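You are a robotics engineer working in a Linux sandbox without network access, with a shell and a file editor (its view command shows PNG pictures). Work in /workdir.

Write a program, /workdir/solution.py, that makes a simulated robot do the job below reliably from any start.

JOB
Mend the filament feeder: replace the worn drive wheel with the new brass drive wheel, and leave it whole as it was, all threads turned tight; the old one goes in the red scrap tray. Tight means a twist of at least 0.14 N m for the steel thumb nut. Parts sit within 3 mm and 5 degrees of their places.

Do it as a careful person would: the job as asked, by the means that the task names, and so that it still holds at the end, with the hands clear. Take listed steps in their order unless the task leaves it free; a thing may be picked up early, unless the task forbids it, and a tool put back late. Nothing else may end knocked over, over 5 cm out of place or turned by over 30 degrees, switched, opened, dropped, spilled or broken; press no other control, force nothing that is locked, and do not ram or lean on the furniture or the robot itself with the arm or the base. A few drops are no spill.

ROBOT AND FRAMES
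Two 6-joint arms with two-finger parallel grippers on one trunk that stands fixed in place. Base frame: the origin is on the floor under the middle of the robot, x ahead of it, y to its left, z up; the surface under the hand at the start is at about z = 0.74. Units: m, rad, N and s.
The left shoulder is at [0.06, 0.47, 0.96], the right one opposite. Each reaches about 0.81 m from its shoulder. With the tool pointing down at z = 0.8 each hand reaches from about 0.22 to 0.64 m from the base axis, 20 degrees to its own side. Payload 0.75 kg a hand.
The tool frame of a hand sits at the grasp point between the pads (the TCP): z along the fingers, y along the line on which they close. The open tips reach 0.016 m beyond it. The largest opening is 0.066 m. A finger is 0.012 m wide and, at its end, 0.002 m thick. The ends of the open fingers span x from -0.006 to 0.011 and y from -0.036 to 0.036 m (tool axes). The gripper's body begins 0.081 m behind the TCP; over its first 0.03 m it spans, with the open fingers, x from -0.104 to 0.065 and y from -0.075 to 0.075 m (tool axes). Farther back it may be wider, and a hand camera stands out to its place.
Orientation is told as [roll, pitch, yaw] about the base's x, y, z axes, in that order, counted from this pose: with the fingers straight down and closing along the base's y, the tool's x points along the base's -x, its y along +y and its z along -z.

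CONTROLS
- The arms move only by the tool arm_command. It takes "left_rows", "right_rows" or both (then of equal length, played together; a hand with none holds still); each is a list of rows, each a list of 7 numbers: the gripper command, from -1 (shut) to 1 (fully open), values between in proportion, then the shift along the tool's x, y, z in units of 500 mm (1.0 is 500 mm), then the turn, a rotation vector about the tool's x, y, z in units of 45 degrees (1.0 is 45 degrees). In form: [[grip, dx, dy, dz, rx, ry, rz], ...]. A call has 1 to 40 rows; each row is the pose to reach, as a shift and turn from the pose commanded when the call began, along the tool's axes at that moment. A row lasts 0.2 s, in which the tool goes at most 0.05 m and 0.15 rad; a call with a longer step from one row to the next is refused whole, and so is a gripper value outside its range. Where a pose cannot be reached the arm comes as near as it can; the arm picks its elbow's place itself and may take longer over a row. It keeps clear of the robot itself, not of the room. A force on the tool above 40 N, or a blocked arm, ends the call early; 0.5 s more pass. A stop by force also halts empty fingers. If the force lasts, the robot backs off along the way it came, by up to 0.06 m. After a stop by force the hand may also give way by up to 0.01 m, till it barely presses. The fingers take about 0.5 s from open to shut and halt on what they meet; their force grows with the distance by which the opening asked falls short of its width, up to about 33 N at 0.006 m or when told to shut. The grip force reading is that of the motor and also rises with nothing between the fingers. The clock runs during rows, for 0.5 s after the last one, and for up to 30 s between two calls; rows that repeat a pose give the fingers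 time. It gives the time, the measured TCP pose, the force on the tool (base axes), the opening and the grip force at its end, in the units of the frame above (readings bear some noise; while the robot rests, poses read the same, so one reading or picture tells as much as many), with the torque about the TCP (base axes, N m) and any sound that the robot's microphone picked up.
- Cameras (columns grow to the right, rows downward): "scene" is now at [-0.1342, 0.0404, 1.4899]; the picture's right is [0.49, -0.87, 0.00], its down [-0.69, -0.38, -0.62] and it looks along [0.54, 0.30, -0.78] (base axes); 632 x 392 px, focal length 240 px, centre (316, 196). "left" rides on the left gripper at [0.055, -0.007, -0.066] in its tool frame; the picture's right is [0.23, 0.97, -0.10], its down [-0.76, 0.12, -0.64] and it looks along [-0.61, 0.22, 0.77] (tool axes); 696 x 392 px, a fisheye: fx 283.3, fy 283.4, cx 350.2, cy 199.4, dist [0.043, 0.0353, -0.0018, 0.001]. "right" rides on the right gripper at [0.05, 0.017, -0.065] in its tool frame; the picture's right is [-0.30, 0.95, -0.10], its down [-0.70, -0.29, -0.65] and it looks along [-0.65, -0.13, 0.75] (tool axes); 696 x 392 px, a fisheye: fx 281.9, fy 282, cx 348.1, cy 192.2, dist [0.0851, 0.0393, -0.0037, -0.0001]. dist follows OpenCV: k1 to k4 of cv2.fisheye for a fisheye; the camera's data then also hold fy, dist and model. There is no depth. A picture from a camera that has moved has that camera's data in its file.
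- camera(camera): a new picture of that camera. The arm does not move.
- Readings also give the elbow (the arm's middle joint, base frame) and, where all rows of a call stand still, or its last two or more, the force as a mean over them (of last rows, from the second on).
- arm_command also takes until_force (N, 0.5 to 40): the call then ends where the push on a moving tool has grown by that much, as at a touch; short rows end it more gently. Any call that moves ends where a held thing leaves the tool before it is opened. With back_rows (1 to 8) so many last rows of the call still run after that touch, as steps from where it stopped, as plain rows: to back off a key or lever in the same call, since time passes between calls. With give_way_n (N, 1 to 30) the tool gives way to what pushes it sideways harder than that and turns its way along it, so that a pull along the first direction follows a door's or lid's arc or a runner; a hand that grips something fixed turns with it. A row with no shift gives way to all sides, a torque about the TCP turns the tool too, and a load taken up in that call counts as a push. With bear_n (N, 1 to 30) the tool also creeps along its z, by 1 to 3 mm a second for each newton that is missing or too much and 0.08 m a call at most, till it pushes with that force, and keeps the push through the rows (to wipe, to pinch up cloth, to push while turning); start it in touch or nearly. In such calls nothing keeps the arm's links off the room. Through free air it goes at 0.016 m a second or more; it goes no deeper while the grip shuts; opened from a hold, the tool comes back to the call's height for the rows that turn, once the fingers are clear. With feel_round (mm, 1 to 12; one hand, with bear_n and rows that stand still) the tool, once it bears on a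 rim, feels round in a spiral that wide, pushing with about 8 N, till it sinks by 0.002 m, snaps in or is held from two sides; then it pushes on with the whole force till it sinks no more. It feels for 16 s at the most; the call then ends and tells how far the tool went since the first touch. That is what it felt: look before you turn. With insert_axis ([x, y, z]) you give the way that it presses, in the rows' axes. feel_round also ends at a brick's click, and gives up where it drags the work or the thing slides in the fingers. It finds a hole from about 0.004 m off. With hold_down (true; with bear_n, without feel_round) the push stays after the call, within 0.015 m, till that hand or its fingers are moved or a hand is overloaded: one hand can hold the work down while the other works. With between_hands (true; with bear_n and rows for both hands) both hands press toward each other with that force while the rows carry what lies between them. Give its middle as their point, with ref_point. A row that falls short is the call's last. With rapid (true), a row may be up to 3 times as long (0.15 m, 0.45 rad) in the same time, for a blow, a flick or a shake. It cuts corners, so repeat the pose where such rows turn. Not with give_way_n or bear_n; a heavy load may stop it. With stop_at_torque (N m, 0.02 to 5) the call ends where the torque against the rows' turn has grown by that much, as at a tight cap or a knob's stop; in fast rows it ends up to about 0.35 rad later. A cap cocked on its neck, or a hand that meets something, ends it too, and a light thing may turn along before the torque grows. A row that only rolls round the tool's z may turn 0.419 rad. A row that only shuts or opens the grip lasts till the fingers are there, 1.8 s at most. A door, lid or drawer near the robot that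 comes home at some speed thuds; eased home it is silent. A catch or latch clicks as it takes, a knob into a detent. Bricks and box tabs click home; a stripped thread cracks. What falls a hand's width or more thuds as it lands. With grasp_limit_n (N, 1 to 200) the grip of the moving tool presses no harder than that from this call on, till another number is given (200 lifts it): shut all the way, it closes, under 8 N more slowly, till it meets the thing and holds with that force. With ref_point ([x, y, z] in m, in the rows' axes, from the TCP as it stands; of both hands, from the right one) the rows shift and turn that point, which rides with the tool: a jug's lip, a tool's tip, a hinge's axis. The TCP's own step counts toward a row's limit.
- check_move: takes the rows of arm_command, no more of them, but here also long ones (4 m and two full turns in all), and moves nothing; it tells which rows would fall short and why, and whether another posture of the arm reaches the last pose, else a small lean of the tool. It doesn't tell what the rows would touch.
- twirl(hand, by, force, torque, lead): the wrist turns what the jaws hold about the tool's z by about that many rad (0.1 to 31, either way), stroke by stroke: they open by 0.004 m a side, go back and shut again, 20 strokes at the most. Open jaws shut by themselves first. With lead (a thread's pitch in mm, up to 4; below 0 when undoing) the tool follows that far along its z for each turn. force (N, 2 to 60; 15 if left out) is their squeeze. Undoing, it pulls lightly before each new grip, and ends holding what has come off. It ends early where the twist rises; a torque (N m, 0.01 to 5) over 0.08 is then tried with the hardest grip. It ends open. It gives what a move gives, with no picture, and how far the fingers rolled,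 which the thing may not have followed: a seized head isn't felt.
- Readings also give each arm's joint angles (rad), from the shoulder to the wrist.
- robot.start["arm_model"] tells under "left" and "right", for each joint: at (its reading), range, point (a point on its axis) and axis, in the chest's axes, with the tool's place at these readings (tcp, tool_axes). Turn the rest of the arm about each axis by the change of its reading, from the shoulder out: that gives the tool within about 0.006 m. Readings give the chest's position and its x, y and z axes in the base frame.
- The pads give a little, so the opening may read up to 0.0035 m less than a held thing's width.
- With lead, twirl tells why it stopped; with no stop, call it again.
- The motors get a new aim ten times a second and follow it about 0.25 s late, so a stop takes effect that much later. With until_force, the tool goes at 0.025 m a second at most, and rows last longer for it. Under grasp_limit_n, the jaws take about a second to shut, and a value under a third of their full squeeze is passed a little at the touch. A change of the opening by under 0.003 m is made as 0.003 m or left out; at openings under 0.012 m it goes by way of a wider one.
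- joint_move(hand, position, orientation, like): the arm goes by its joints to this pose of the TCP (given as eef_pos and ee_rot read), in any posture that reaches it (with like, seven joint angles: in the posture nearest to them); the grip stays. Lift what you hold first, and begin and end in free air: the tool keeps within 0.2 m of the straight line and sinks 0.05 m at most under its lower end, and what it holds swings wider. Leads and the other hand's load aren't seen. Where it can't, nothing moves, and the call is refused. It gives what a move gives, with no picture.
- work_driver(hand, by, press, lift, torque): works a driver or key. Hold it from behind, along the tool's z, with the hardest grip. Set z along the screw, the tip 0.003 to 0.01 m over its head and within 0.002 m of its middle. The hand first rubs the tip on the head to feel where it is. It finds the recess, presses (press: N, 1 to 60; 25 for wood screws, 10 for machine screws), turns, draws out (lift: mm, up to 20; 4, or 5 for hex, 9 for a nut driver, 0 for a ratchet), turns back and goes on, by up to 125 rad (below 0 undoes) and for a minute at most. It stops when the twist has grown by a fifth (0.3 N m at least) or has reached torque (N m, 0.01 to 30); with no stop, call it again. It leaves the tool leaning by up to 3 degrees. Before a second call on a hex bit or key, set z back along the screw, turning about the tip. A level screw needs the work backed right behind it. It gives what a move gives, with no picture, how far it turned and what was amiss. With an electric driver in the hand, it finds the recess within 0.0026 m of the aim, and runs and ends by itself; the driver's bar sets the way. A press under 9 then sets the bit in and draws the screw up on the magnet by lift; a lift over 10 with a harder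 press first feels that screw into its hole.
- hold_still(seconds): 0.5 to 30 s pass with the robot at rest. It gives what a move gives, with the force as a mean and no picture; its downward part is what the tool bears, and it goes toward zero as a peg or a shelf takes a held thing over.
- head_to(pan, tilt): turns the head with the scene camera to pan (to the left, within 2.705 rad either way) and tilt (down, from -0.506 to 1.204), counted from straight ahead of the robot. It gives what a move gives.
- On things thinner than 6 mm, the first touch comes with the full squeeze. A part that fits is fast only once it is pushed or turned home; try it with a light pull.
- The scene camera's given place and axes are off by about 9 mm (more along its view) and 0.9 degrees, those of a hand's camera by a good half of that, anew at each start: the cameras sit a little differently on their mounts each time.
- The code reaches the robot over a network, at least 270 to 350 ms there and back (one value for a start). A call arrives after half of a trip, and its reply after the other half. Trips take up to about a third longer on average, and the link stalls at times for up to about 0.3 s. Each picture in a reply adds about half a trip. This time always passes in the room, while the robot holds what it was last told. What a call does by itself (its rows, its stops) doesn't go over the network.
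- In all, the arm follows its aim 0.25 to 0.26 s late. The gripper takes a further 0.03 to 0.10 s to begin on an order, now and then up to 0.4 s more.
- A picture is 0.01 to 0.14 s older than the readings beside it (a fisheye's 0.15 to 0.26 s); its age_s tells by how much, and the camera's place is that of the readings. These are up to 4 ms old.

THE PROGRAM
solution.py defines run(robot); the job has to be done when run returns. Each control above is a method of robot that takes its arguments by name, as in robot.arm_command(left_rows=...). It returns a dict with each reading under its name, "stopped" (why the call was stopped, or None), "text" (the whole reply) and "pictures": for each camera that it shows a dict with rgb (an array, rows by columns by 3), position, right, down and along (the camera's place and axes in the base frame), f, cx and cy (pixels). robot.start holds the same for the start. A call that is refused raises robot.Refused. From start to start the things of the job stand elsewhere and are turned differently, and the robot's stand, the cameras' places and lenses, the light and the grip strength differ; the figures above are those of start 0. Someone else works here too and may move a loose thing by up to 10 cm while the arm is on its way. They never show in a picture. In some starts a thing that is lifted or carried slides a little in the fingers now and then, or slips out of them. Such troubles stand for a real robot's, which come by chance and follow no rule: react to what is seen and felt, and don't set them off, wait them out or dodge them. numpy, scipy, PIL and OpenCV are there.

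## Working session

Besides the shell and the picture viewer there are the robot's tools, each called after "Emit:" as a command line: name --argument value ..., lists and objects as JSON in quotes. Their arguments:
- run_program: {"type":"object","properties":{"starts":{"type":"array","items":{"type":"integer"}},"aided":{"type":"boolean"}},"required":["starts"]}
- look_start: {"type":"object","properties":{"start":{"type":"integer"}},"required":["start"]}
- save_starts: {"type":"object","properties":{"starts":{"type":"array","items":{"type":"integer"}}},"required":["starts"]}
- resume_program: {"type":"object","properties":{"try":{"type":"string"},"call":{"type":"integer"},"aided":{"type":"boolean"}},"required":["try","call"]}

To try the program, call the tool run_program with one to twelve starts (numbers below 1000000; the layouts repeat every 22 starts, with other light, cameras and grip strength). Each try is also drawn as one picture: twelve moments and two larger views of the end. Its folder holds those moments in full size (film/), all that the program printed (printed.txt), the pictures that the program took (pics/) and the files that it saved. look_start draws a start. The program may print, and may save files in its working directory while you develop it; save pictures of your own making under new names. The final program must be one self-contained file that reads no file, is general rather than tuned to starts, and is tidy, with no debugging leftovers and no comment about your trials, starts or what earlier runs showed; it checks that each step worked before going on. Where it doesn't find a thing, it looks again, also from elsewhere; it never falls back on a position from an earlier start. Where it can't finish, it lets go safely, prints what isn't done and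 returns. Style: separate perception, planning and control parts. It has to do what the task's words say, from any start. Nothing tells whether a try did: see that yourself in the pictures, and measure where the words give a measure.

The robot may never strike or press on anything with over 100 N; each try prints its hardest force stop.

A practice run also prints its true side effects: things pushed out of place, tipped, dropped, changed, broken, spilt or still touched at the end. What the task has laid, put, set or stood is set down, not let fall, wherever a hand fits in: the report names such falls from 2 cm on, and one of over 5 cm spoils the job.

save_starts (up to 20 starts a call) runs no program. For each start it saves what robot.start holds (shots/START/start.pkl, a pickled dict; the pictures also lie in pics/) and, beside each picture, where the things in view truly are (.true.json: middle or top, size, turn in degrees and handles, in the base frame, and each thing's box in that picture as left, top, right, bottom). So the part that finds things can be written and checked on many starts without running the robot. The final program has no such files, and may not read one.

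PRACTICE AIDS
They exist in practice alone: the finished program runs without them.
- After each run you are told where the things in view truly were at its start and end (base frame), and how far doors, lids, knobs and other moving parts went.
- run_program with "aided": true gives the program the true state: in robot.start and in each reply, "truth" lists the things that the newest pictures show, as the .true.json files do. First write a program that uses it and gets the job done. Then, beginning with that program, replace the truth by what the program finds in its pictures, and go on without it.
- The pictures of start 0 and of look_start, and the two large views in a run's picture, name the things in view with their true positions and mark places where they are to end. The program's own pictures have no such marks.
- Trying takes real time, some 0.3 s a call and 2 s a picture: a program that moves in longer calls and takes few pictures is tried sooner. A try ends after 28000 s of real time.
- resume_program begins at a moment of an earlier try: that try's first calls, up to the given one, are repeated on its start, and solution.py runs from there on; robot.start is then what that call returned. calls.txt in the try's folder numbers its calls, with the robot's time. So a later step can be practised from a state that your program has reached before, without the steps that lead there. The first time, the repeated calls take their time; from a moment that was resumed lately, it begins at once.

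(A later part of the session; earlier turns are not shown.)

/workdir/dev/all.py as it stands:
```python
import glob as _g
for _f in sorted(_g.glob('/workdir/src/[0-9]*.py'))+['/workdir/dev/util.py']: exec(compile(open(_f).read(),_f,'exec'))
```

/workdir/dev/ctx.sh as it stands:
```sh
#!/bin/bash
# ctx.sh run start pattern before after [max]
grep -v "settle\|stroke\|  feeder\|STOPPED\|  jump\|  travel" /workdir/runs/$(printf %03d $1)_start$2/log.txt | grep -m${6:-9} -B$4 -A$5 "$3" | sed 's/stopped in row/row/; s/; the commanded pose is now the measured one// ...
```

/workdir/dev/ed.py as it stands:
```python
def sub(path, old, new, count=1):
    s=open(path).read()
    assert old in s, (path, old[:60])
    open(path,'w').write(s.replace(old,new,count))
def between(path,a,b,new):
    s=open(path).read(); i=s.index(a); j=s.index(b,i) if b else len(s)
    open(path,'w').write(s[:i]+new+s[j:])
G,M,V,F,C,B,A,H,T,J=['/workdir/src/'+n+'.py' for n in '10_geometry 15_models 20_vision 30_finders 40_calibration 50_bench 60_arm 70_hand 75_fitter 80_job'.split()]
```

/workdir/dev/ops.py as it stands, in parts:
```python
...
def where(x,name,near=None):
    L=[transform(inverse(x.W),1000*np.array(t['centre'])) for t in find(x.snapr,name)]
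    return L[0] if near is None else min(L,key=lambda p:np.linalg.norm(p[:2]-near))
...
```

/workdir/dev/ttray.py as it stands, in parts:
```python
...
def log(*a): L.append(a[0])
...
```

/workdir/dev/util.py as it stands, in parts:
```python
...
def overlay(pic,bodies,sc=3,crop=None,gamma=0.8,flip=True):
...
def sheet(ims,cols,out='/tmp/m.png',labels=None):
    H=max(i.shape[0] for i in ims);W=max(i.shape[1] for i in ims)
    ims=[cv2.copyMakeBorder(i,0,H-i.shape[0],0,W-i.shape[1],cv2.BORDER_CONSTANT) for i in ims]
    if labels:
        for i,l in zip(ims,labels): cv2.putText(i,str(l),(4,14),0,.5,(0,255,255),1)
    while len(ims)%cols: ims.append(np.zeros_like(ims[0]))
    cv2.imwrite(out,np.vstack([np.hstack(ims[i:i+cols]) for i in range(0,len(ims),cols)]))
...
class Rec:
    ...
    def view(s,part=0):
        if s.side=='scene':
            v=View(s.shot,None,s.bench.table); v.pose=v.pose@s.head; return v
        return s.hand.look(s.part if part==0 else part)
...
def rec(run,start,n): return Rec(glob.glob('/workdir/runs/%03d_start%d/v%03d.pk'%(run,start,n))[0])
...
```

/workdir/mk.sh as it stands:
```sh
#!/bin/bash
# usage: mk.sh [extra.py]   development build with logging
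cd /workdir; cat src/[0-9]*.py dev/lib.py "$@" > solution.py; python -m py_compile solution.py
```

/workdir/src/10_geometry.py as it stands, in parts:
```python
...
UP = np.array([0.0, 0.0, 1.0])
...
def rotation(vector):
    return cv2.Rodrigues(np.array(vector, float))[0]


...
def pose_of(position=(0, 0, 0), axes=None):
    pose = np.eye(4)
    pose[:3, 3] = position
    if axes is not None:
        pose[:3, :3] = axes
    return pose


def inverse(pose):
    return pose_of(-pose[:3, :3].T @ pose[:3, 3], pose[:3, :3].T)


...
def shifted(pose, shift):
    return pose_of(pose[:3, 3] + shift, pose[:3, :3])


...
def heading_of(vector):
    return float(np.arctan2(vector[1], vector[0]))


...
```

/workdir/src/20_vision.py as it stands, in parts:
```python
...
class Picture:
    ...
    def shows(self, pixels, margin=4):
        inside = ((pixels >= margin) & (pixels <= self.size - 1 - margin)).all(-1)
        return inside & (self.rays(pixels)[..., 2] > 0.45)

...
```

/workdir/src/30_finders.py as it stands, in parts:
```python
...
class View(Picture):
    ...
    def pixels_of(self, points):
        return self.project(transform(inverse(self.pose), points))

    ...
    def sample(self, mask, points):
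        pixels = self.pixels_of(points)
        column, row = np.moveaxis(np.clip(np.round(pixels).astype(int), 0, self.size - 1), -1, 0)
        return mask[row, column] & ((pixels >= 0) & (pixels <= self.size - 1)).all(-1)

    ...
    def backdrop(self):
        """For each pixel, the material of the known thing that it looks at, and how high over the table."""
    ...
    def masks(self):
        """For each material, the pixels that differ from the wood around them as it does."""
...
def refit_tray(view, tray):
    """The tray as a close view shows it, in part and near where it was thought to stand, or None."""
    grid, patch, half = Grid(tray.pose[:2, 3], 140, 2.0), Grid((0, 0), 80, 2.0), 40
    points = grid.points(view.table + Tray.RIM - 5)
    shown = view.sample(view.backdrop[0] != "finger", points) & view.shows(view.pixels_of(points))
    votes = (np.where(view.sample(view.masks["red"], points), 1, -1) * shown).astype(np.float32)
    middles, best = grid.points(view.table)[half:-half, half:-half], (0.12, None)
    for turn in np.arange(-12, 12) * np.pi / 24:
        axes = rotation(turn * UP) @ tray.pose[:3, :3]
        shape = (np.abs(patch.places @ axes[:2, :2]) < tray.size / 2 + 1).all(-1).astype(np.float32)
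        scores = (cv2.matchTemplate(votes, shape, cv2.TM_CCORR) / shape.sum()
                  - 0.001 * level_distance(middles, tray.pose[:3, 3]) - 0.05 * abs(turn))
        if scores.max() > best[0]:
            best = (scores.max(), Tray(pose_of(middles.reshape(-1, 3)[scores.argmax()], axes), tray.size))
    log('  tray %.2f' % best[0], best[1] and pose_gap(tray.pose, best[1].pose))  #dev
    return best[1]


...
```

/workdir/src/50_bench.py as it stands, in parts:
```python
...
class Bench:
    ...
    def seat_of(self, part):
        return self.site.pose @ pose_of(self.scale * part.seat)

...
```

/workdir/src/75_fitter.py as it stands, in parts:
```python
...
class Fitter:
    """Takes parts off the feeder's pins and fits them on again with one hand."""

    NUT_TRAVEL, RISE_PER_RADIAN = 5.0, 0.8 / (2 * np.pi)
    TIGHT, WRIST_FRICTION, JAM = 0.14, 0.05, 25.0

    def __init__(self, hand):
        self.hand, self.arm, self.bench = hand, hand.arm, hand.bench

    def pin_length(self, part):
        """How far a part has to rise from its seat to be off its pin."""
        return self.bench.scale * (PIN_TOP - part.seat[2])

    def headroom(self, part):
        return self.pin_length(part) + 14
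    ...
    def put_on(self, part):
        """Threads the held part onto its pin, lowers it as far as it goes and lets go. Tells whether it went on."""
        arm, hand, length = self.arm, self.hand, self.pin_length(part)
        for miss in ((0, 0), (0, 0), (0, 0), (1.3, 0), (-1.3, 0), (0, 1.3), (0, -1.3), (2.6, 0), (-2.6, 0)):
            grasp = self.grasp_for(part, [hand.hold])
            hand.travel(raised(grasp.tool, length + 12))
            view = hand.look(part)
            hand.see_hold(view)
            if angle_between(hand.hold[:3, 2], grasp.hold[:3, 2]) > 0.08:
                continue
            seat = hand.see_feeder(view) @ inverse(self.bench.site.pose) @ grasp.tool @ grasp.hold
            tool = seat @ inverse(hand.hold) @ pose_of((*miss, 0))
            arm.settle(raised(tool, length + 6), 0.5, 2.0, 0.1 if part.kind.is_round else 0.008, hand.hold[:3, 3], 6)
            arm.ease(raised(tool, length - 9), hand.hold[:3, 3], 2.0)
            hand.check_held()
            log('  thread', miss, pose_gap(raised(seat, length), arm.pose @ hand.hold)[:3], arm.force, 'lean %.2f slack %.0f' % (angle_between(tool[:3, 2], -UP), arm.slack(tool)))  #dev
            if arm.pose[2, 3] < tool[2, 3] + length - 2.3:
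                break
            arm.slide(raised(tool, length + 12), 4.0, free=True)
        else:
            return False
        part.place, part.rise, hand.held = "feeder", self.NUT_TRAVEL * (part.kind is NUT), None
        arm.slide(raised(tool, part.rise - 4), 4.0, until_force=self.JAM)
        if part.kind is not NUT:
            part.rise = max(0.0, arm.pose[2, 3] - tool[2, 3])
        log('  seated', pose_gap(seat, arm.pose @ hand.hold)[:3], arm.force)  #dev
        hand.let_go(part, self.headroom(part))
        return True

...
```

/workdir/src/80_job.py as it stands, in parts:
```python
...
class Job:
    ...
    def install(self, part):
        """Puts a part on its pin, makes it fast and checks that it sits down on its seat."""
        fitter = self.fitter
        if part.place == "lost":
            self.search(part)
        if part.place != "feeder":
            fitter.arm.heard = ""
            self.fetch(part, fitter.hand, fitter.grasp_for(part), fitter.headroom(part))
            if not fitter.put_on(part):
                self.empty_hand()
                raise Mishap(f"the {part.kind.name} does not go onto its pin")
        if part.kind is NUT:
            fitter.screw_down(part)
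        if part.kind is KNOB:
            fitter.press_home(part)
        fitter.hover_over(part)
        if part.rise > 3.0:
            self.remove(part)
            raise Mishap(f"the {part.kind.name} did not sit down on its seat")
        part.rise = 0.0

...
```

View /workdir/runs/031_start7/film.png

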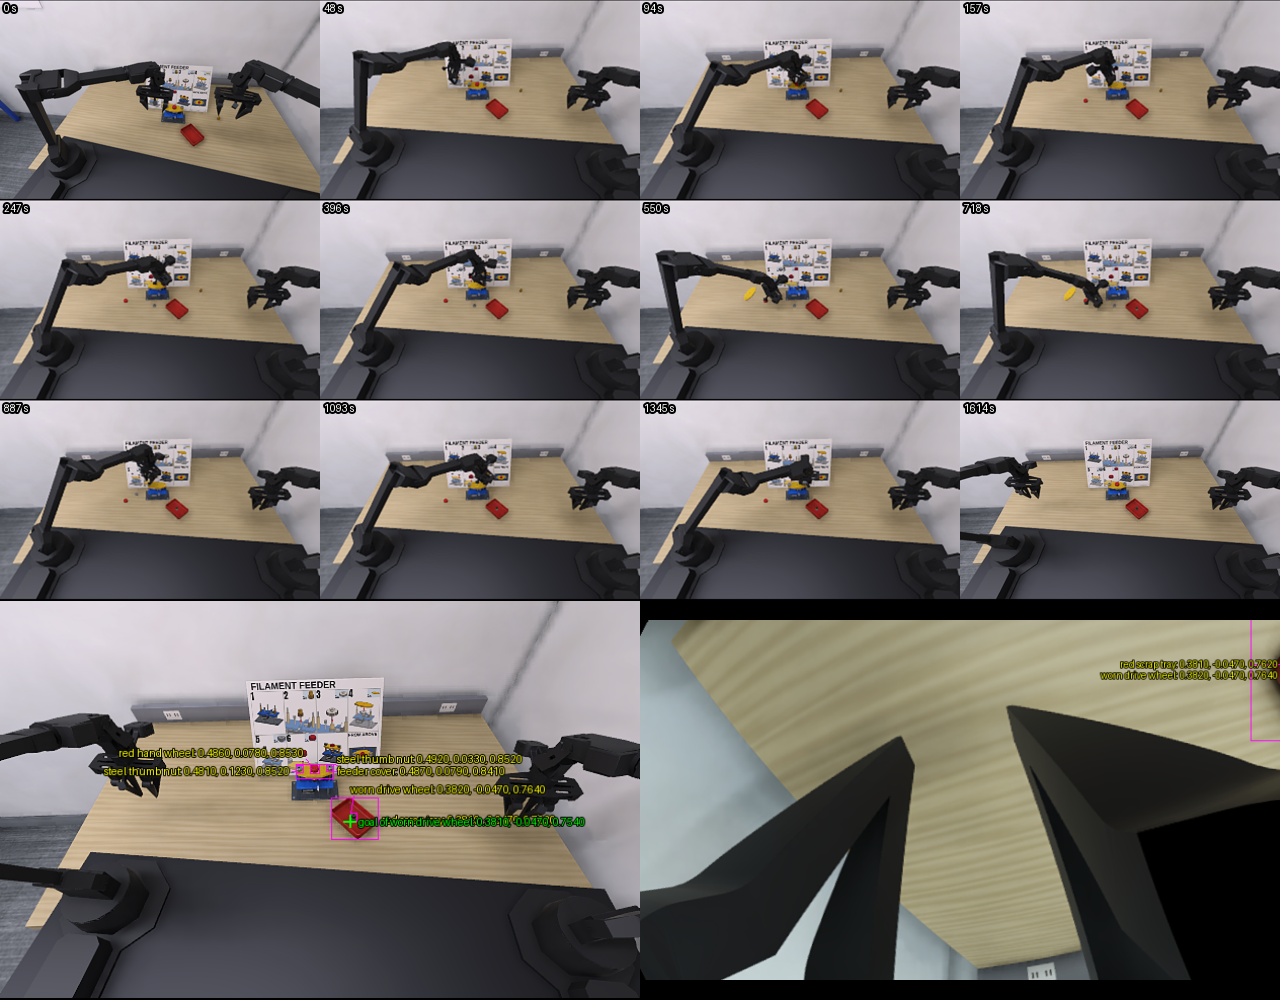

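```bash
cd /workdir && for s in 6 7 4; do echo == $s; grep -E "^STEP install|  thread" runs/031_start$s/log.txt | cut -c1-110; done; echo; grep -n -E "tray|STEP scrap" runs/031_start0/log.txt runs/031_start8/log.txt| cut -c1-150; dev/ctx.sh 31 0 "did not sit" 14 8 | cut -c1-160
```

```text
== 6
STEP install ['brass drive wheel'] call 287
  thread (0, 0) [ 2.19 -1.53  2.07] [-5.9  5.6  8.4] lean 0.13 slack 35
  thread (0, 0) [ 2.04 -1.77  1.8 ] [-2.5  2.   6.3] lean 0.13 slack 36
  thread (0, 0) [ 2.5  -2.13  1.67] [-6.3  4.2  7.2] lean 0.13 slack 36
  thread (1.3, 0) [ 0.05  0.67 -9.59] [-7.4  6.2  0. ] lean 0.13 slack 37
STEP install ['white gear'] call 331
  thread (0, 0) [-0.37  0.35 -9.59] [-4.5  4.   0.4] lean 0.10 slack 35
STEP install ['cover'] call 351
  thread (0, 0) [ 0.72 -0.55  0.85] [-8.2  6.9  8.7] lean 0.14 slack 35
  thread (0, 0) [ 0.24 -0.11 -7.59] [-3.3  2.   0.2] lean 0.14 slack 36
STEP install ['thumb nut'] call 383
  thread (0, 0) [ 1.84 -1.44  1.36] [-6.7  3.7  7.2] lean 0.01 slack 41
  thread (0, 0) [ 2.07 -1.09  0.19] [-7.5  5.8  7.8] lean 0.01 slack 40
  thread (0, 0) [ 0.81 -0.81  0.35] [-5.7  3.9  7.8] lean 0.02 slack 38
  thread (1.3, 0) [-0.32  0.33 -4.09] [-6.2  5.   5.4] lean 0.02 slack 39
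STEP install ['thumb nut'] call 509
  thread (0, 0) [ 1.78 -1.32  0.82] [-4.3  4.9  6.3] lean 0.23 slack 26
  thread (0, 0) [ 0.85 -0.97  0.39] [-5.7  3.8  6.5] lean 0.22 slack 26
  thread (0, 0) [-0.25  0.91 -4.09] [-5.6  6.4  6.1] lean 0.22 slack 25
STEP install ['red hand wheel'] call 706
  thread (0, 0) [ 2.13 -1.62  2.18] [-6.7  5.   9.5] lean 0.10 slack 33
  thread (0, 0) [ 2.88 -2.78  2.17] [-6.9  5.   9.4] lean 0.10 slack 33
  thread (0, 0) [ 1.92 -1.51  1.41] [-3.8  2.9 10. ] lean 0.11 slack 34
  thread (1.3, 0) [ 0.06  0.3  -5.68] [-1.  1.  2.] lean 0.10 slack 36
== 7
STEP install ['brass drive wheel'] call 284
  thread (0, 0) [ 0.33  0.63 -6.07] [-1.8  1.1  3.2] lean 0.15 slack 39
STEP install ['white gear'] call 316
  thread (0, 0) [0.22 0.04 0.19] [-1.6  1.3 12.4] lean 0.15 slack 43
  thread (0, 0) [ 0.48 -0.06  0.54] [-10.9  10.4  10.9] lean 0.15 slack 42
  thread (0, 0) [ 0.08  0.98 -8.39] [-4.8  3.4  0.7] lean 0.15 slack 42
STEP install ['cover'] call 348
  thread (0, 0) [ 1.6  -1.8   0.51] [-6.9  5.4  7.2] lean 0.15 slack 37
  thread (0, 0) [ 2.09 -2.03  0.29] [-7.2  6.8  7.4] lean 0.15 slack 37
  thread (0, 0) [ 2.32 -2.31  0.55] [ 0.3 -0.2  5.7] lean 0.15 slack 37
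  thread (1.3, 0) [-0.36  0.43 -9.71] [-3.4  2.5  1. ] lean 0.15 slack 38
STEP install ['thumb nut'] call 389
  thread (0, 0) [ 0.64 -1.05 -4.08] [-1.2  0.4  6.2] lean 0.04 slack 36
STEP install ['thumb nut'] call 487
  thread (0, 0) [ 2.62 -1.93  0.28] [-7.2  7.9  8.3] lean 0.31 slack 40
  thread (0, 0) [ 1.58 -2.3   0.09] [-5.8  5.   7.2] lean 0.30 slack 39
  thread (0, 0) [ 0.18 -0.46 -3.79] [0.5 1.7 7.7] lean 0.30 slack 39
STEP install ['red hand wheel'] call 721
  thread (0, 0) [ 1.75 -2.04  1.52] [-5.9  6.3  8.5] lean 0.09 slack 29
  thread (0, 0) [ 0.08 -0.49  0.83] [-2.3  2.7  8.5] lean 0.09 slack 28
  thread (0, 0) [-0.1   0.16  0.05] [-10.3  10.6  10. ] lean 0.09 slack 27
  thread (1.3, 0) [-0.34  0.07 -6.35] [-6.6  7.1  4.2] lean 0.09 slack 30
== 4
STEP install ['brass drive wheel'] call 240
  thread (0, 0) [ 2.26 -1.28  2.39] [-6.   5.8 10.5] lean 0.01 slack 71
  thread (0, 0) [ 2.15 -1.19  2.62] [-5.6  3.7 11.7] lean 0.03 slack 75
  thread (0, 0) [ 2.13 -2.23  2.04] [-6.3  3.4 12.5] lean 0.04 slack 77
  thread (1.3, 0) [-0.14  1.06 -9.24] [-3.5  2.8  0.2] lean 0.06 slack 80
STEP install ['white gear'] call 287
  thread (0, 0) [ 3.09 -1.57  1.03] [-1.1  2.4 10.1] lean 0.06 slack 83
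  thread (0, 0) [ 0.43 -0.3  -8.46] [-1.3  1.6  1.4] lean 0.06 slack 85
STEP install ['cover'] call 318
  thread (0, 0) [ 2.74 -1.09  0.82] [-6.5  4.8  9.2] lean 0.01 slack 71
  thread (0, 0) [ -0.41   0.76 -10.64] [-5.4  4.9  0. ] lean 0.01 slack 71
STEP install ['thumb nut'] call 346
  thread (0, 0) [ 0.09 -0.56 -3.97] [-5.4  3.3  7.8] lean 0.02 slack 92
STEP install ['thumb nut'] call 449
  thread (0, 0) [-0.26  0.5  -4.41] [-8.5  7.3  5.6] lean 0.01 slack 36
STEP install ['red hand wheel'] call 553
  thread (0, 0) [ 0.86 -0.41 -0.09] [-5.9  4.3  8.7] lean 0.01 slack 68
  thread (0, 0) [-0.12  0.37 -7.07] [-4.9  3.7  2.9] lean 0.01 slack 69

runs/031_start0/log.txt:174:STEP scrap ['worn drive wheel'] call 188
runs/031_start0/log.txt:187:  tray 0.46 [-14.  22.   0.   0.   0.   0.]
runs/031_start0/log.txt:192:  tray 0.65 [ 10. -20.   0.   0.   0.   0.]
runs/031_start8/log.txt:156:STEP scrap ['worn drive wheel'] call 163
runs/031_start8/log.txt:169:  tray 0.49 [-16.     6.     0.     0.     0.    -0.13]
runs/031_start8/log.txt:174:  tray 0.58 [ 8. -6.  0.  0.  0.  0.]
 cand *[401. 305. 741.] t0 s0.95/81 e2.08 | [401. 305. 741.] t0 s0.98/83 e1.99 | [401. 307. 763.] t180 s0.49/43 e1.28
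 closing brass drive wheel [ 0.23 0.57 -0.78] lean 0.00 roll 0.91 slack 222
 gripped brass drive wheel gap 12.8 [ 1.03 -0.08 -0.75]
 look 29 left call 212 t 466 true [478. 225. 874.] tilt 1
 hold [ -1.5 0.1 0. -6.3 -14.9 -0.3] [2.06 1.63 1.9 1.88 1.91 1.02] 
 thread (0, 0) [-0.14 0.33 -8.87] [-4.1 1.7 1.4] lean 0.02 slack 112
 seated [0.18 0.41 0.67] [-3. 1.8 9.7]
 look 30 left call 220 t 483 true [478. 227. 806.] tilt 0
 on seat brass drive wheel [ 0.27 -0.37 3.04] sup 0.85 n 39 e 1.44 lean 0.00 roll 0.96
 look 31 left call 222 t 485 true [478. 227. 806.] tilt 0
 on seat brass drive wheel [ 0.09 -0.05 2.21] sup 0.70 n 32 e 1.25 lean 0.00 roll 0.96
 closing brass drive wheel [0.07 0.02 0.5 ] lean 0.00 roll 0.96 slack 114
 gripped brass drive wheel gap 12.8 [0.02 0.02 0.49]
 pull 8 7.6 [ 0. 0.3 -3.3] gap 13.4
MISHAP the brass drive wheel did not sit down on its seat call 228
STEP install ['brass drive wheel'] call 230
 look 32 left call 232 t 504 true [478. 228. 871.] tilt 0
 hold [ 0.8 0.1 0.9 -8.8 -18.9 -0.6] [2.03 1.9 1.84 1.82 1.85 1. ] 
 thread (0, 0) [ 0.18 0.67 -8.47] [-3.3 2.9 2. ] lean 0.02 slack 110
 seated [0.1 1.01 1.84] [-3.2 2.6 11. ]
 look 33 left call 240 t 520 true [479. 228. 806.] tilt 0
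 on seat brass drive wheel [ 0.2 -0.35 1.67] sup 0.77 n 36 e 1.36 lean 0.00 roll 0.96
STEP install ['white gear'] call 240
```

```bash
cd /workdir && sed -n 174,195p runs/031_start0/log.txt | cut -c1-150; cat dev/show.py dev/ttray.py dev/util.py; for r in 028 029 030 031; do cat runs/${r}_start*/log.txt | grep '  thread' | tr -d '(),[]' | awk -v r=$r '{k=$2" "$3; n[k]++; if($6<-2.3) s[k]++} END{for(k in n) printf "%s: (%s) %d/%d  ", r,k,s[k],n[k]; print ""}'; done
```

```text
STEP scrap ['worn drive wheel'] call 188
  travel 1.7
  look 25 left call 191 t 421  true [479. 228. 806.] tilt 0
  feeder [-0.14 -0.12 -1.05  2.64  1.64 -0.33] sup 0.94 n 134
  on seat worn drive wheel [0.27 0.3  1.29] sup 0.95 n 40 e 1.64 lean 0.00 roll 0.96
  settle 0 True [-0.1 -1.6  0. ] [ 2. -1. -3.]
  settle 1 True [-0.2  0.4  0.1] [ 4. -4.  1.]
  closing worn drive wheel [ 0.27 -0.36 -0.11] lean 0.00 roll 0.96 slack 114
  gripped worn drive wheel gap 12.8 [ 0.39 -0.53 -0.11]
  pull 8 7.5 [ 0.7 -0.7 -3. ] gap 12.8
  travel 1.2
  look 26 left call 199 t 439  true [440.  66. 802.] tilt 0
  hold [-0.5 -0.  -0.4 -4.4  6.1 -0.2] [2.13 1.74 1.71 1.93 1.95 1.95] 
  tray 0.46 [-14.  22.   0.   0.   0.   0.]
  settle 1 True [0.5 1.7 1.3] [1. 1. 1.]
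  down [ 0.1  -0.34 -0.84] [-1.3 -1.6  3.6]
  look 27 left call 205 t 450  true [426.  89. 756.] tilt 0
    cand *[425.  90. 745.] t0 s0.94/82 e2.09 | [425.  90. 745.] t0 s0.94/81 e1.96 | [424.  91. 767.] t180 s0.45/40 e1.25
  tray 0.65 [ 10. -20.   0.   0.   0.   0.]
STEP install ['brass drive wheel'] call 205
  fetch loose tilt 0.00 lean 0.00
  travel 1.8
exec(open('dev/all.py').read())
run,start=int(sys.argv[1]),int(sys.argv[2]); ims=[]
for n in sys.argv[3:]:
    r=rec(run,start,int(n)); v=r.view()
    ims.append(overlay(v,[],1,flip=r.side!='scene'))
    print(n,r.part and r.part.kind.name,r.part and r.truth and r.true(r.part), r.side!='scene' and r.tool[:3,3])
sheet(ims,2,labels=sys.argv[3:])
exec(open('dev/all.py').read())
L=[]
def log(*a): L.append(a[0])
for g in sys.argv[1:]:
  for f in sorted(glob.glob(g)):
    d=pickle.load(open(f,'rb'))
    if d['side']=='scene' or d['without']!=5 or not d['tray'] or level_distance(d['tool'][:3,3],d['tray'][0][:3,3])>40 or not d['truth']: continue
    r=Rec(f); t=refit_tray(r.view(),r.bench.tray)
    tr=[t for t in r.truth if t['name']=='red scrap tray']
    if not tr: continue
    p=transform(r.bench.site.pose,transform(inverse(r.W),1000*np.array(tr[0]['centre'])))
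    print(f[5:],r.side[0],L[-1],'was',(r.bench.tray.pose[:2,3]-p[:2]).round(),'now',t and (t.pose[:2,3]-p[:2]).round(),t and round(np.degrees(wrapped(heading_of(t.pose[:3,0])-np.radians(tr[0]['yaw']),np.pi))),r.bench.tray.size.round(),tr[0]['size'])
import json,pickle,glob,sys,os
from scipy.optimize import least_squares
np.set_printoptions(suppress=True,linewidth=200,precision=2)
def loadshot(f):
    d=json.load(open(f.replace('.png','.json'))); d['rgb']=cv2.imread(f)[:,:,::-1].copy(); return d
def readpose(r,h): return pose_of(1000*np.array(r[h+'_eef_pos']),Rotation.from_euler('xyz',r[h+'_ee_rot']).as_matrix()@np.diag([-1.,1,-1]))
def overlay(pic,bodies,sc=3,crop=None,gamma=0.8,flip=True):
    im=np.clip(pic.rgb,0,255)[:,:,::-1]; im=(255*(im/255)**gamma).astype(np.uint8)
    im=cv2.resize(im,None,fx=sc,fy=sc,interpolation=cv2.INTER_CUBIC)
    for b in bodies:
        if not any(s.traced for s in b.solids): continue
        o=Outline(pic,b,[x for x in bodies if x is not b],3.0)
        if not len(o): continue
        o.search(4); f,w=o.matches(np.zeros(len(o)),1.5)
        for p,ok in zip(o.pixels,(np.abs(f)<1.2)&(w>.1)):
            cv2.circle(im,tuple(int(round(v*16)) for v in (p+.5)*sc-.5),16,(0,255,0) if ok else (255,0,255),-1,cv2.LINE_AA,4)
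    if flip: im=im[::-1,::-1]
    if crop is not None: im=im[int(crop[1]*sc):int(crop[3]*sc),int(crop[0]*sc):int(crop[2]*sc)]
    return np.ascontiguousarray(im)
def sheet(ims,cols,out='/tmp/m.png',labels=None):
    H=max(i.shape[0] for i in ims);W=max(i.shape[1] for i in ims)
    ims=[cv2.copyMakeBorder(i,0,H-i.shape[0],0,W-i.shape[1],cv2.BORDER_CONSTANT) for i in ims]
    if labels:
        for i,l in zip(ims,labels): cv2.putText(i,str(l),(4,14),0,.5,(0,255,255),1)
    while len(ims)%cols: ims.append(np.zeros_like(ims[0]))
    cv2.imwrite(out,np.vstack([np.hstack(ims[i:i+cols]) for i in range(0,len(ims),cols)]))
def src_points(solids,source):
    out=np.zeros((len(source),3))
    for k in np.unique(source[:,0]).astype(int):
        m=source[:,0]==k; c=solids[k].corners; a=c[source[m,1].astype(int)]; b=c[source[m,2].astype(int)]
        out[m]=a+source[m,3:4]*(b-a)
    return out
def loadviews(f):
    out=[]
    with open(f,'rb') as h:
        while True:
            try: d=pickle.load(h)
            except Exception: break
            d['shot']['rgb']=cv2.imdecode(np.frombuffer(d['shot']['rgb'],np.uint8),1); out.append(d)
    return out
def at(S,u,z): return [Solid(*np.split(s.corners+(u,0,z),2),s.material,s.traced) for s in S]
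def full(): return FRAME+at(COVER.solids[:1],0,93)+at(KNOB.solids,0,102)+[cylinder(17.3,(76,86),'white',traced=False),cylinder(9,(54,93),'worn',traced=False)]+at(NUT.solids,48,101.3)+at(NUT.solids,-48,101.3)
TR={int(k):v for k,v in json.load(open('/workdir/dev/truth.json')).items()}
def sno(f): return int(f.split('_start')[1].split('/')[0])
CALLS=[0]
def log(*a):
    if VERBOSE: print(*a)
VERBOSE=True
def took(*a): pass
def looked(*a): pass
class Rec:
    """A recorded look, with the bench and the hand as they were."""
    def __init__(s,f):
        d=pickle.load(open(f,'rb')); s.__dict__.update(d); s.f=f
        s.shot['rgb']=cv2.imdecode(np.frombuffer(s.shot['rgb'],np.uint8),1)
        b=s.bench=Bench()
        for p,v in zip(b.parts,s.parts): p.place,p.pose,p.rise=v
        if s.site: b.site=Site(s.site[0]); b.site.scale=s.site[1]
        if s.tray: b.tray=Tray(*s.tray)
        if s.leaflet: b.leaflet=([Solid(*np.split(s.leaflet[0],2),'paper',False)],s.leaflet[1])
        s.part=None if s.without is None else b.parts[s.without]
        if s.side!='scene':
            h=s.hand=Hand.__new__(Hand); h.bench=b; h.side=s.side; h.held=None if s.held is None else b.parts[s.held]; h.hold=s.hold
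            h.arm=type('A',(),dict(pose=s.tool,gap=s.gap,joints=s.joints))(); h.mount=type('M',(),dict(pose=s.mount))()
            h.robot=type('R',(),dict(camera=staticmethod(lambda camera:{'pictures':{s.side:s.shot}})))()
    def view(s,part=0):
        if s.side=='scene':
            v=View(s.shot,None,s.bench.table); v.pose=v.pose@s.head; return v
        return s.hand.look(s.part if part==0 else part)
    def true(s,part):
        w=part.kind.name.split()
        return [(transform(s.bench.site.pose,transform(inverse(s.W),1000*np.array(t['centre']))),t['tilt']) for t in s.truth or [] if w[0] in t['name'] and w[-1] in t['name']]
def rec(run,start,n): return Rec(glob.glob('/workdir/runs/%03d_start%d/v%03d.pk'%(run,start,n))[0])
def zoom(view,solids,pose,half=60,sc=3,marks=True):
    c=view.pixels_of(transform(pose,solids[0].middle)); c=np.clip(view.size-1-c,half,view.size-half-1)
    bodies=[view.body(solids,pose)]+[Body([Solid(*np.split(x.corners,2),x.material,False) for x in b.solids],b.pose) for b in view.screens]
    return overlay(view,bodies if marks else [],sc,np.r_[c-half,c+half].astype(int))
def traced(*a): pass
def trace(run,start):
    out=[]
    with open('/workdir/runs/%03d_start%d/trace.pks'%(run,start),'rb') as h:
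        while True:
            try: out.append(pickle.load(h))
            except Exception: return out
def xy(series,xr,yr,size=(330,240)):
    im=np.full((size[1],size[0],3),40,np.uint8)
    def P(x,y): return int((x-xr[0])/(xr[1]-xr[0])*size[0]),int((yr[1]-y)/(yr[1]-yr[0])*size[1])
    for g in range(-100,101,10):
        cv2.line(im,P(g,yr[0]),P(g,yr[1]),(70,70,70) if g else (130,130,130)); cv2.line(im,P(xr[0],g),P(xr[1],g),(70,70,70) if g else (130,130,130))
    for (x,y),c in zip(series,[(0,0,255),(0,255,0),(255,160,0),(255,255,255)]):
        for i in range(len(x)):
            cv2.circle(im,P(x[i],y[i]),2,c,-1)
            if i: cv2.line(im,P(x[i-1],y[i-1]),P(x[i],y[i]),c)
    return im
def cand(*a): pass
def offline_job(start,bench=None):
    st=pickle.load(open('/workdir/shots/%d/start.pkl'%start,'rb'))
    job=Job(type('R',(),dict(start=st))())
    if bench:
        job.bench=bench
        for h in job.hands: h.bench=bench
    job.fitter=Fitter(job.hands[0]); return job
028: (0 0) 60/88  028: (1.3 0) 4/4  
029: (0 0) 55/79  029: (1.3 0) 3/3  
030: (-1.3 0) 0/1  030: (0 0) 42/59  030: (0 -1.3) 1/1  030: (0 1.3) 0/1  030: (1.3 0) 2/2  
031: (0 0) 31/66  031: (1.3 0) 6/6  
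```

```bash
cd /workdir && cat > /tmp/a.py <<'E'
exec(open('dev/all.py').read())
ims=[]
for s,n in ((0,26),(0,27),(8,None)):
    if n is None:
        import re
        t=open('runs/031_start8/log.txt').read(); n=int(re.findall(r'look (\d+)',t[:t.index('  tray')])[-1])
    r=rec(31,s,n); v=r.view(); im=overlay(v,[],1)
    m=(v.masks['red'][::-1,::-1]*255).astype(np.uint8); f=((v.backdrop[0]=='finger')[::-1,::-1]*120).astype(np.uint8)
    ims+=[im,np.dstack([f,f*0,m])]
sheet(ims,2)
E
python /tmp/a.py; python dev/ttray.py 'runs/031*/v*.pk'
```

```text
031_start0/v026.pk l   tray 0.46 was [3. 0.] now [-11.  22.] 1 [110.  83.] [0.111, 0.084, 0.025]
031_start0/v027.pk l   tray 0.65 was [-11.  22.] now [-1.  2.] 1 [110.  83.] [0.111, 0.084, 0.025]
031_start2/v031.pk l   tray 0.46 was [4. 4.] now [ 0. -0.] -2 [101.  81.] [0.105, 0.084, 0.025]
031_start2/v032.pk l   tray 0.60 was [ 0. -0.] now [ 0. -0.] -2 [101.  81.] [0.105, 0.084, 0.025]
031_start4/v030.pk r   tray 0.57 was [2. 5.] now [0. 1.] 0 [108.  78.] [0.113, 0.08, 0.026]
031_start4/v031.pk r   tray 0.74 was [0. 1.] now [0. 1.] 0 [108.  78.] [0.113, 0.08, 0.026]
031_start6/v031.pk r   tray 0.63 was [ 19. -13.] now [-3. -1.] -5 [105.  80.] [0.104, 0.077, 0.024]
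031_start6/v032.pk r   tray 0.60 was [-3. -1.] now [-1.  1.] 3 [105.  80.] [0.104, 0.077, 0.024]
031_start7/v032.pk r   tray 0.28 was [ 3. -3.] now [ 1. -1.] -1 [119.  85.] [0.118, 0.084, 0.025]
031_start7/v033.pk r   tray 0.48 was [ 1. -1.] now [ 1. -3.] -1 [119.  85.] [0.118, 0.084, 0.025]
031_start8/v025.pk l   tray 0.49 was [10. -2.] now [-6.  4.] -5 [110.  84.] [0.11, 0.083, 0.023]
031_start8/v026.pk l   tray 0.58 was [-6.  4.] now [ 2. -2.] -5 [110.  84.] [0.11, 0.083, 0.023]
```

View /tmp/m.png

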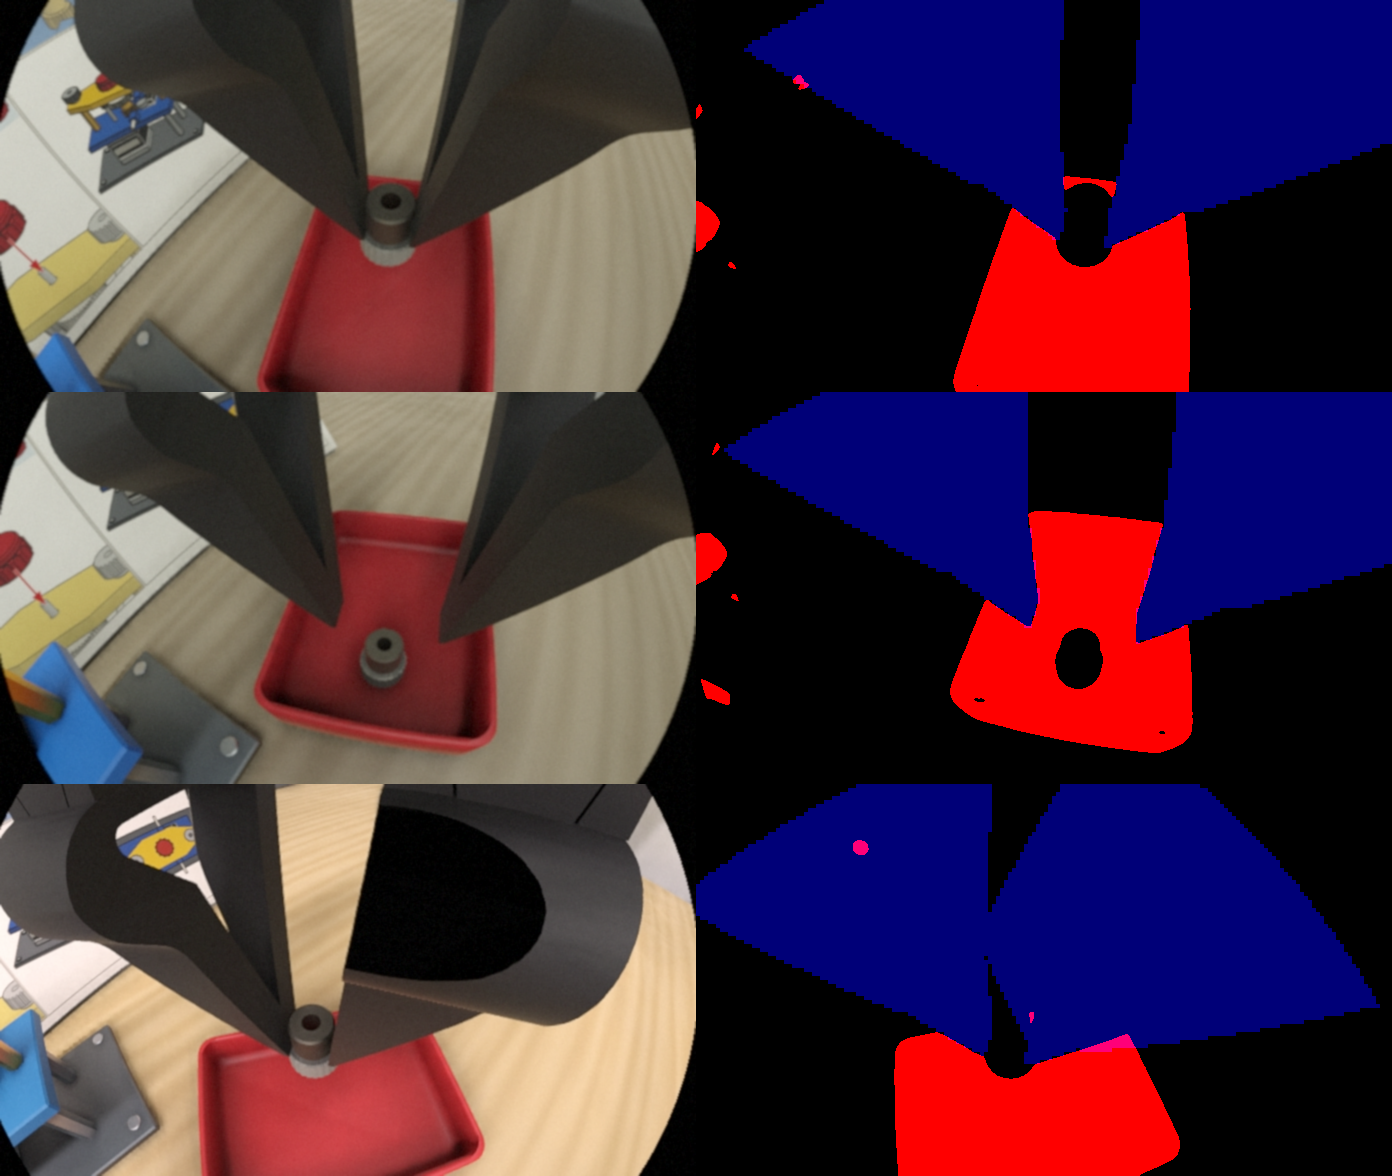

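```bash
cd /workdir && cat > /tmp/e.py <<'E'
exec(open('dev/ed.py').read())
sub(F,'''    shown = view.sample(view.backdrop[0] != "finger", points) & view.shows(view.pixels_of(points))
    votes = (np.where(view.sample(view.masks["red"], points), 1, -1) * shown).astype(np.float32)
''','''    red, wood = (view.sample(view.masks[name] & (view.backdrop[0] != "finger"), points) for name in ("red", "wood"))
    votes = red.astype(np.float32) - wood
''')
sub(T,'''    TIGHT, WRIST_FRICTION, JAM = 0.14, 0.05, 25.0
''','''    TIGHT, WRIST_FRICTION, JAM = 0.14, 0.05, 25.0
    AIMS = ((-1, 0), (-1, 0), (-2, 0), (-1, 1.3), (-1, -1.3), (0.3, 0), (-2, 1.3), (-2, -1.3), (-3.2, 0), (1.5, 0))
''')
sub(T,'''        """Threads the held part onto its pin, lowers it as far as it goes and lets go. Tells whether it went on."""
        arm, hand, length = self.arm, self.hand, self.pin_length(part)
        for miss in ((0, 0), (0, 0), (0, 0), (1.3, 0), (-1.3, 0), (0, 1.3), (0, -1.3), (2.6, 0), (-2.6, 0)):
''','''        """Threads the held part onto its pin, lowers it as far as it goes and lets go. Tells whether it went on.

        A part that meets the pin's end is swept away from the shoulder, so it is aimed a little short.
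        """
        arm, hand, length = self.arm, self.hand, self.pin_length(part)
        outward = rotation(heading_of(self.bench.seat_of(part)[:3, 3] - arm.shoulder) * UP)
        for miss in self.AIMS:
''')
sub(T,"tool = seat @ inverse(hand.hold) @ pose_of((*miss, 0))","tool = shifted(seat @ inverse(hand.hold), outward @ (*miss, 0))")
E
python /tmp/e.py; ./mk.sh; python dev/ttray.py 'runs/031*/v*.pk' 'runs/030*/v*.pk' | cut -c1-90
```

```text
031_start0/v026.pk l   tray 0.57 was [3. 0.] now [-1.  0.] 1 [110.  83.] [0.111, 0.084, 0.
031_start0/v027.pk l   tray 0.70 was [-11.  22.] now [-1.  0.] 1 [110.  83.] [0.111, 0.084
031_start2/v031.pk l   tray 0.56 was [4. 4.] now [ 0. -0.] -2 [101.  81.] [0.105, 0.084, 0
031_start2/v032.pk l   tray 0.66 was [ 0. -0.] now [ 2. -0.] -2 [101.  81.] [0.105, 0.084,
031_start4/v030.pk r   tray 0.69 was [2. 5.] now [2. 1.] 0 [108.  78.] [0.113, 0.08, 0.026
031_start4/v031.pk r   tray 0.79 was [0. 1.] now [0. 1.] 0 [108.  78.] [0.113, 0.08, 0.026
031_start6/v031.pk r   tray 0.69 was [ 19. -13.] now [-1. -1.] -5 [105.  80.] [0.104, 0.07
031_start6/v032.pk r   tray 0.66 was [-3. -1.] now [-1.  1.] 3 [105.  80.] [0.104, 0.077, 
031_start7/v032.pk r   tray 0.36 was [ 3. -3.] now [ 1. -1.] -1 [119.  85.] [0.118, 0.084,
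031_start7/v033.pk r   tray 0.53 was [ 1. -1.] now [ 1. -1.] -1 [119.  85.] [0.118, 0.084,
031_start8/v025.pk l   tray 0.57 was [10. -2.] now [ 2. -0.] 3 [110.  84.] [0.11, 0.083, 0
031_start8/v026.pk l   tray 0.63 was [-6.  4.] now [ 2. -2.] -5 [110.  84.] [0.11, 0.083, 
030_start1/v030.pk r   tray 0.53 was [0. 2.] now [0. 2.] 0 [111.  87.] [0.115, 0.087, 0.02
030_start1/v031.pk r   tray 0.69 was [0. 2.] now [0. 2.] 0 [111.  87.] [0.115, 0.087, 0.02
030_start12/v033.pk r   tray 0.81 was [ 3. -1.] now [ 5. -1.] 1 [110.  74.] [0.114, 0.078,
030_start12/v034.pk r   tray 0.84 was [ 3. -1.] now [3. 1.] 1 [110.  74.] [0.114, 0.078, 0
030_start13/v030.pk r   tray 0.82 was [ 4. -0.] now [-0. -2.] -2 [115.  86.] [0.115, 0.084
030_start13/v031.pk r   tray 0.84 was [ 4. -0.] now [ 2. -0.] -2 [115.  86.] [0.115, 0.084
030_start17/v031.pk r   tray 0.79 was [2. 0.] now [-2. -2.] -2 [112.  72.] [0.117, 0.075, 
030_start17/v032.pk r   tray 0.77 was [2. 0.] now [-2. -4.] -2 [112.  72.] [0.117, 0.075, 
030_start4/v031.pk r   tray 0.79 was [1. 5.] now [ 3. -1.] 2 [108.  79.] [0.113, 0.08, 0.0
030_start4/v032.pk r   tray 0.83 was [1. 5.] now [ 1. -1.] 2 [108.  79.] [0.113, 0.08, 0.0
030_start5/v025.pk l   tray 0.76 was [9. 2.] now [1. 2.] -1 [113.  73.] [0.117, 0.074, 0.0
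030_start5/v026.pk l   tray 0.75 was [9. 2.] now [ 1. -0.] -1 [113.  73.] [0.117, 0.074, 0
030_start6/v032.pk r   tray 0.70 was [ 21. -12.] now [-1. -0.] -5 [104.  81.] [0.104, 0.07
030_start6/v033.pk r   tray 0.62 was [17. -5.] now [-1.  3.] -4 [104.  81.] [0.104, 0.077,
030_start9/v032.pk r   tray 0.75 was [5. 5.] now [-3. -1.] -1 [111.  77.] [0.115, 0.076, 0
030_start9/v033.pk r   tray 0.76 was [5. 5.] now [-3. -3.] -1 [111.  77.] [0.115, 0.076, 0
```

```bash
cd /workdir && sed -i 's/if part.rise > 3.0:/if part.rise > 3.5:/' src/80_job.py && ./mk.sh dev/e18.py; rm -rf runs/026* ; df -h . | tail -1
```

```text
/dev/vda        252G  4.6G   77G   6% /
```

Emit:
run_program --starts '[4,7,8,13,0,10]' --aided true

```text
start 4: the program ran to its end; ended at 2615 s after 986 calls; force stops 0; side effects: ff nut0 on the floor; ff worn was dropped, not set down; picture: runs/032_start4/film.png
truly, at the start (base frame, m): brass drive wheel middle [0.349, 0.005, 0.744], turned -87.0 degrees; feeder cover middle [0.489, 0.171, 0.829], turned -86.0 degrees; steel thumb nut middle [0.486, 0.218, 0.84], turned -86.0 degrees; steel thumb nut middle [0.492, 0.123, 0.84], turned 60.0 degrees; red hand wheel middle [0.489, 0.171, 0.841], turned -86.0 degrees; scrap top [0.49, -0.04, 0.737], turned -101.0 degrees; red scrap tray middle [0.49, -0.04, 0.746], turned -101.0 degrees; leaflet middle [0.674, 0.253, 0.862], turned -82.0 degrees
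truly, at the end (base frame, m): brass drive wheel middle [0.414, 0.068, 0.744], turned 136.0 degrees; white gear middle [0.396, 0.167, 0.741], turned 16.0 degrees; feeder cover middle [0.331, 0.279, 0.737], turned -30.0 degrees; worn drive wheel middle [0.575, 0.218, 0.742], turned 18.0 degrees; scrap top [0.49, -0.04, 0.737], turned -101.0 degrees; leaflet middle [0.674, 0.253, 0.862], turned -82.0 degrees; red scrap tray middle [0.49, -0.04, 0.746], turned -101.0 degrees

start 7: the program ran to its end; ended at 2341 s after 1031 calls; force stops 0; side effects: none; picture: runs/032_start7/film.png
truly, at the start (base frame, m): brass drive wheel middle [0.541, -0.205, 0.76], turned 65.0 degrees; feeder cover middle [0.486, 0.078, 0.841], turned -83.0 degrees; steel thumb nut middle [0.481, 0.123, 0.853], turned 47.0 degrees; steel thumb nut middle [0.492, 0.033, 0.853], turned 83.0 degrees; red hand wheel middle [0.486, 0.078, 0.853], turned -83.0 degrees; scrap top [0.381, -0.047, 0.754], turned 46.0 degrees; red scrap tray middle [0.381, -0.047, 0.762], turned 46.0 degrees; leaflet middle [0.65, 0.085, 0.881], turned -83.0 degrees
truly, at the end (base frame, m): brass drive wheel middle [0.572, 0.422, 0.76], turned -61.0 degrees; white gear middle [0.396, 0.181, 0.757], turned 71.0 degrees; feeder cover middle [0.459, 0.375, 0.753], turned -15.0 degrees; steel thumb nut middle [0.397, 0.071, 0.756], turned 27.0 degrees; steel thumb nut middle [0.477, 0.214, 0.756], turned 14.0 degrees; red hand wheel middle [0.41, 0.264, 0.756], turned -91.0 degrees; worn drive wheel middle [0.348, 0.117, 0.76], turned -14.0 degrees; scrap top [0.38, -0.048, 0.754], turned 44.0 degrees; leaflet middle [0.65, 0.085, 0.881], turned -83.0 degrees; red scrap tray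 middle [0.38, -0.048, 0.762], turned 44.0 degrees

start 8: the program ran to its end; ended at 2107 s after 831 calls; force stops 0; side effects: ff worn was dropped, not set down; picture: runs/032_start8/film.png
truly, at the start (base frame, m): brass drive wheel middle [0.341, 0.086, 0.756], turned 87.0 degrees; feeder cover middle [0.508, 0.199, 0.839], turned -85.0 degrees; steel thumb nut middle [0.504, 0.245, 0.849], turned -85.0 degrees; steel thumb nut middle [0.511, 0.153, 0.85], turned 79.0 degrees; red hand wheel middle [0.508, 0.199, 0.85], turned -85.0 degrees; scrap top [0.428, 0.047, 0.749], turned 63.0 degrees; red scrap tray middle [0.428, 0.047, 0.757], turned 63.0 degrees; leaflet middle [0.673, 0.185, 0.871], turned -77.0 degrees
truly, at the end (base frame, m):

start 13: the program ran to its end; ended at 1724 s after 776 calls; force stops 0; side effects: none; picture: runs/032_start13/film.png
truly, at the start (base frame, m): brass drive wheel middle [0.46, -0.108, 0.744], turned 159.0 degrees; feeder cover middle [0.531, 0.185, 0.825], turned -88.0 degrees; steel thumb nut middle [0.529, 0.23, 0.836], turned 24.0 degrees; steel thumb nut middle [0.532, 0.14, 0.836], turned -52.0 degrees; red hand wheel middle [0.531, 0.185, 0.836], turned -88.0 degrees; scrap top [0.591, -0.066, 0.738], turned 142.0 degrees; leaflet middle [0.708, 0.278, 0.867], turned -97.0 degrees; red scrap tray middle [0.591, -0.066, 0.747], turned 142.0 degrees
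truly, at the end (base frame, m): brass drive wheel middle [0.455, 0.446, 0.744], turned -105.0 degrees; white gear middle [0.548, 0.348, 0.741], turned -31.0 degrees; feeder cover middle [0.42, 0.336, 0.738], turned -16.0 degrees; steel thumb nut middle [0.416, 0.127, 0.74], turned 103.0 degrees; steel thumb nut middle [0.414, 0.047, 0.74], turned 84.0 degrees; red hand wheel middle [0.416, 0.207, 0.74], turned 36.0 degrees; scrap top [0.591, -0.066, 0.738], turned 142.0 degrees; leaflet middle [0.708, 0.278, 0.867], turned -97.0 degrees; red scrap tray middle [0.591, -0.066, 0.747], turned 142.0 degrees

start 0: the program ran to its end; ended at 2463 s after 967 calls; force stops 0; side effects: none; picture: runs/032_start0/film.png
truly, at the start (base frame, m): brass drive wheel middle [0.405, 0.305, 0.751], turned -143.0 degrees; white gear middle [0.479, 0.228, 0.824], turned -83.0 degrees; feeder cover middle [0.479, 0.228, 0.837], turned -83.0 degrees; steel thumb nut middle [0.474, 0.275, 0.848], turned 58.0 degrees; steel thumb nut middle [0.485, 0.18, 0.849], turned 144.0 degrees; red hand wheel middle [0.479, 0.228, 0.849], turned -83.0 degrees; worn drive wheel middle [0.479, 0.228, 0.805], turned -83.0 degrees; scrap top [0.434, 0.068, 0.744], turned -68.0 degrees; red scrap tray middle [0.434, 0.068, 0.752], turned -68.0 degrees; leaflet middle [0.658, 0.133, 0.871], turned -88.0 degrees
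truly, at the end (base frame, m):

start 10: the program ran to its end; ended at 2720 s after 1065 calls; force stops 0; side effects: ff gear on the floor; ff worn was dropped, not set down; picture: runs/032_start10/film.png
truly, at the start (base frame, m): brass drive wheel middle [0.44, -0.035, 0.755], turned -167.0 degrees; feeder cover middle [0.512, 0.121, 0.837], turned -86.0 degrees; steel thumb nut middle [0.509, 0.167, 0.847], turned -86.0 degrees; steel thumb nut middle [0.515, 0.075, 0.847], turned 54.0 degrees; red hand wheel middle [0.512, 0.121, 0.848], turned -86.0 degrees; worn drive wheel middle [0.512, 0.121, 0.806], turned -86.0 degrees; scrap top [0.526, -0.086, 0.748], turned 84.0 degrees; red scrap tray middle [0.526, -0.086, 0.756], turned 84.0 degrees
truly, at the end (base frame, m): brass drive wheel middle [0.455, 0.309, 0.755], turned -127.0 degrees; feeder cover middle [0.592, 0.105, 0.748], turned -73.0 degrees; steel thumb nut middle [0.408, 0.118, 0.751], turned 3.0 degrees; steel thumb nut middle [0.366, 0.205, 0.754], turned -117.0 degrees; red hand wheel middle [0.602, -0.001, 0.751], turned -21.0 degrees; scrap top [0.526, -0.087, 0.748], turned 84.0 degrees; leaflet middle [0.737, 0.109, 0.881], turned -84.0 degrees; red scrap tray middle [0.526, -0.087, 0.756], turned 84.0 degrees
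```

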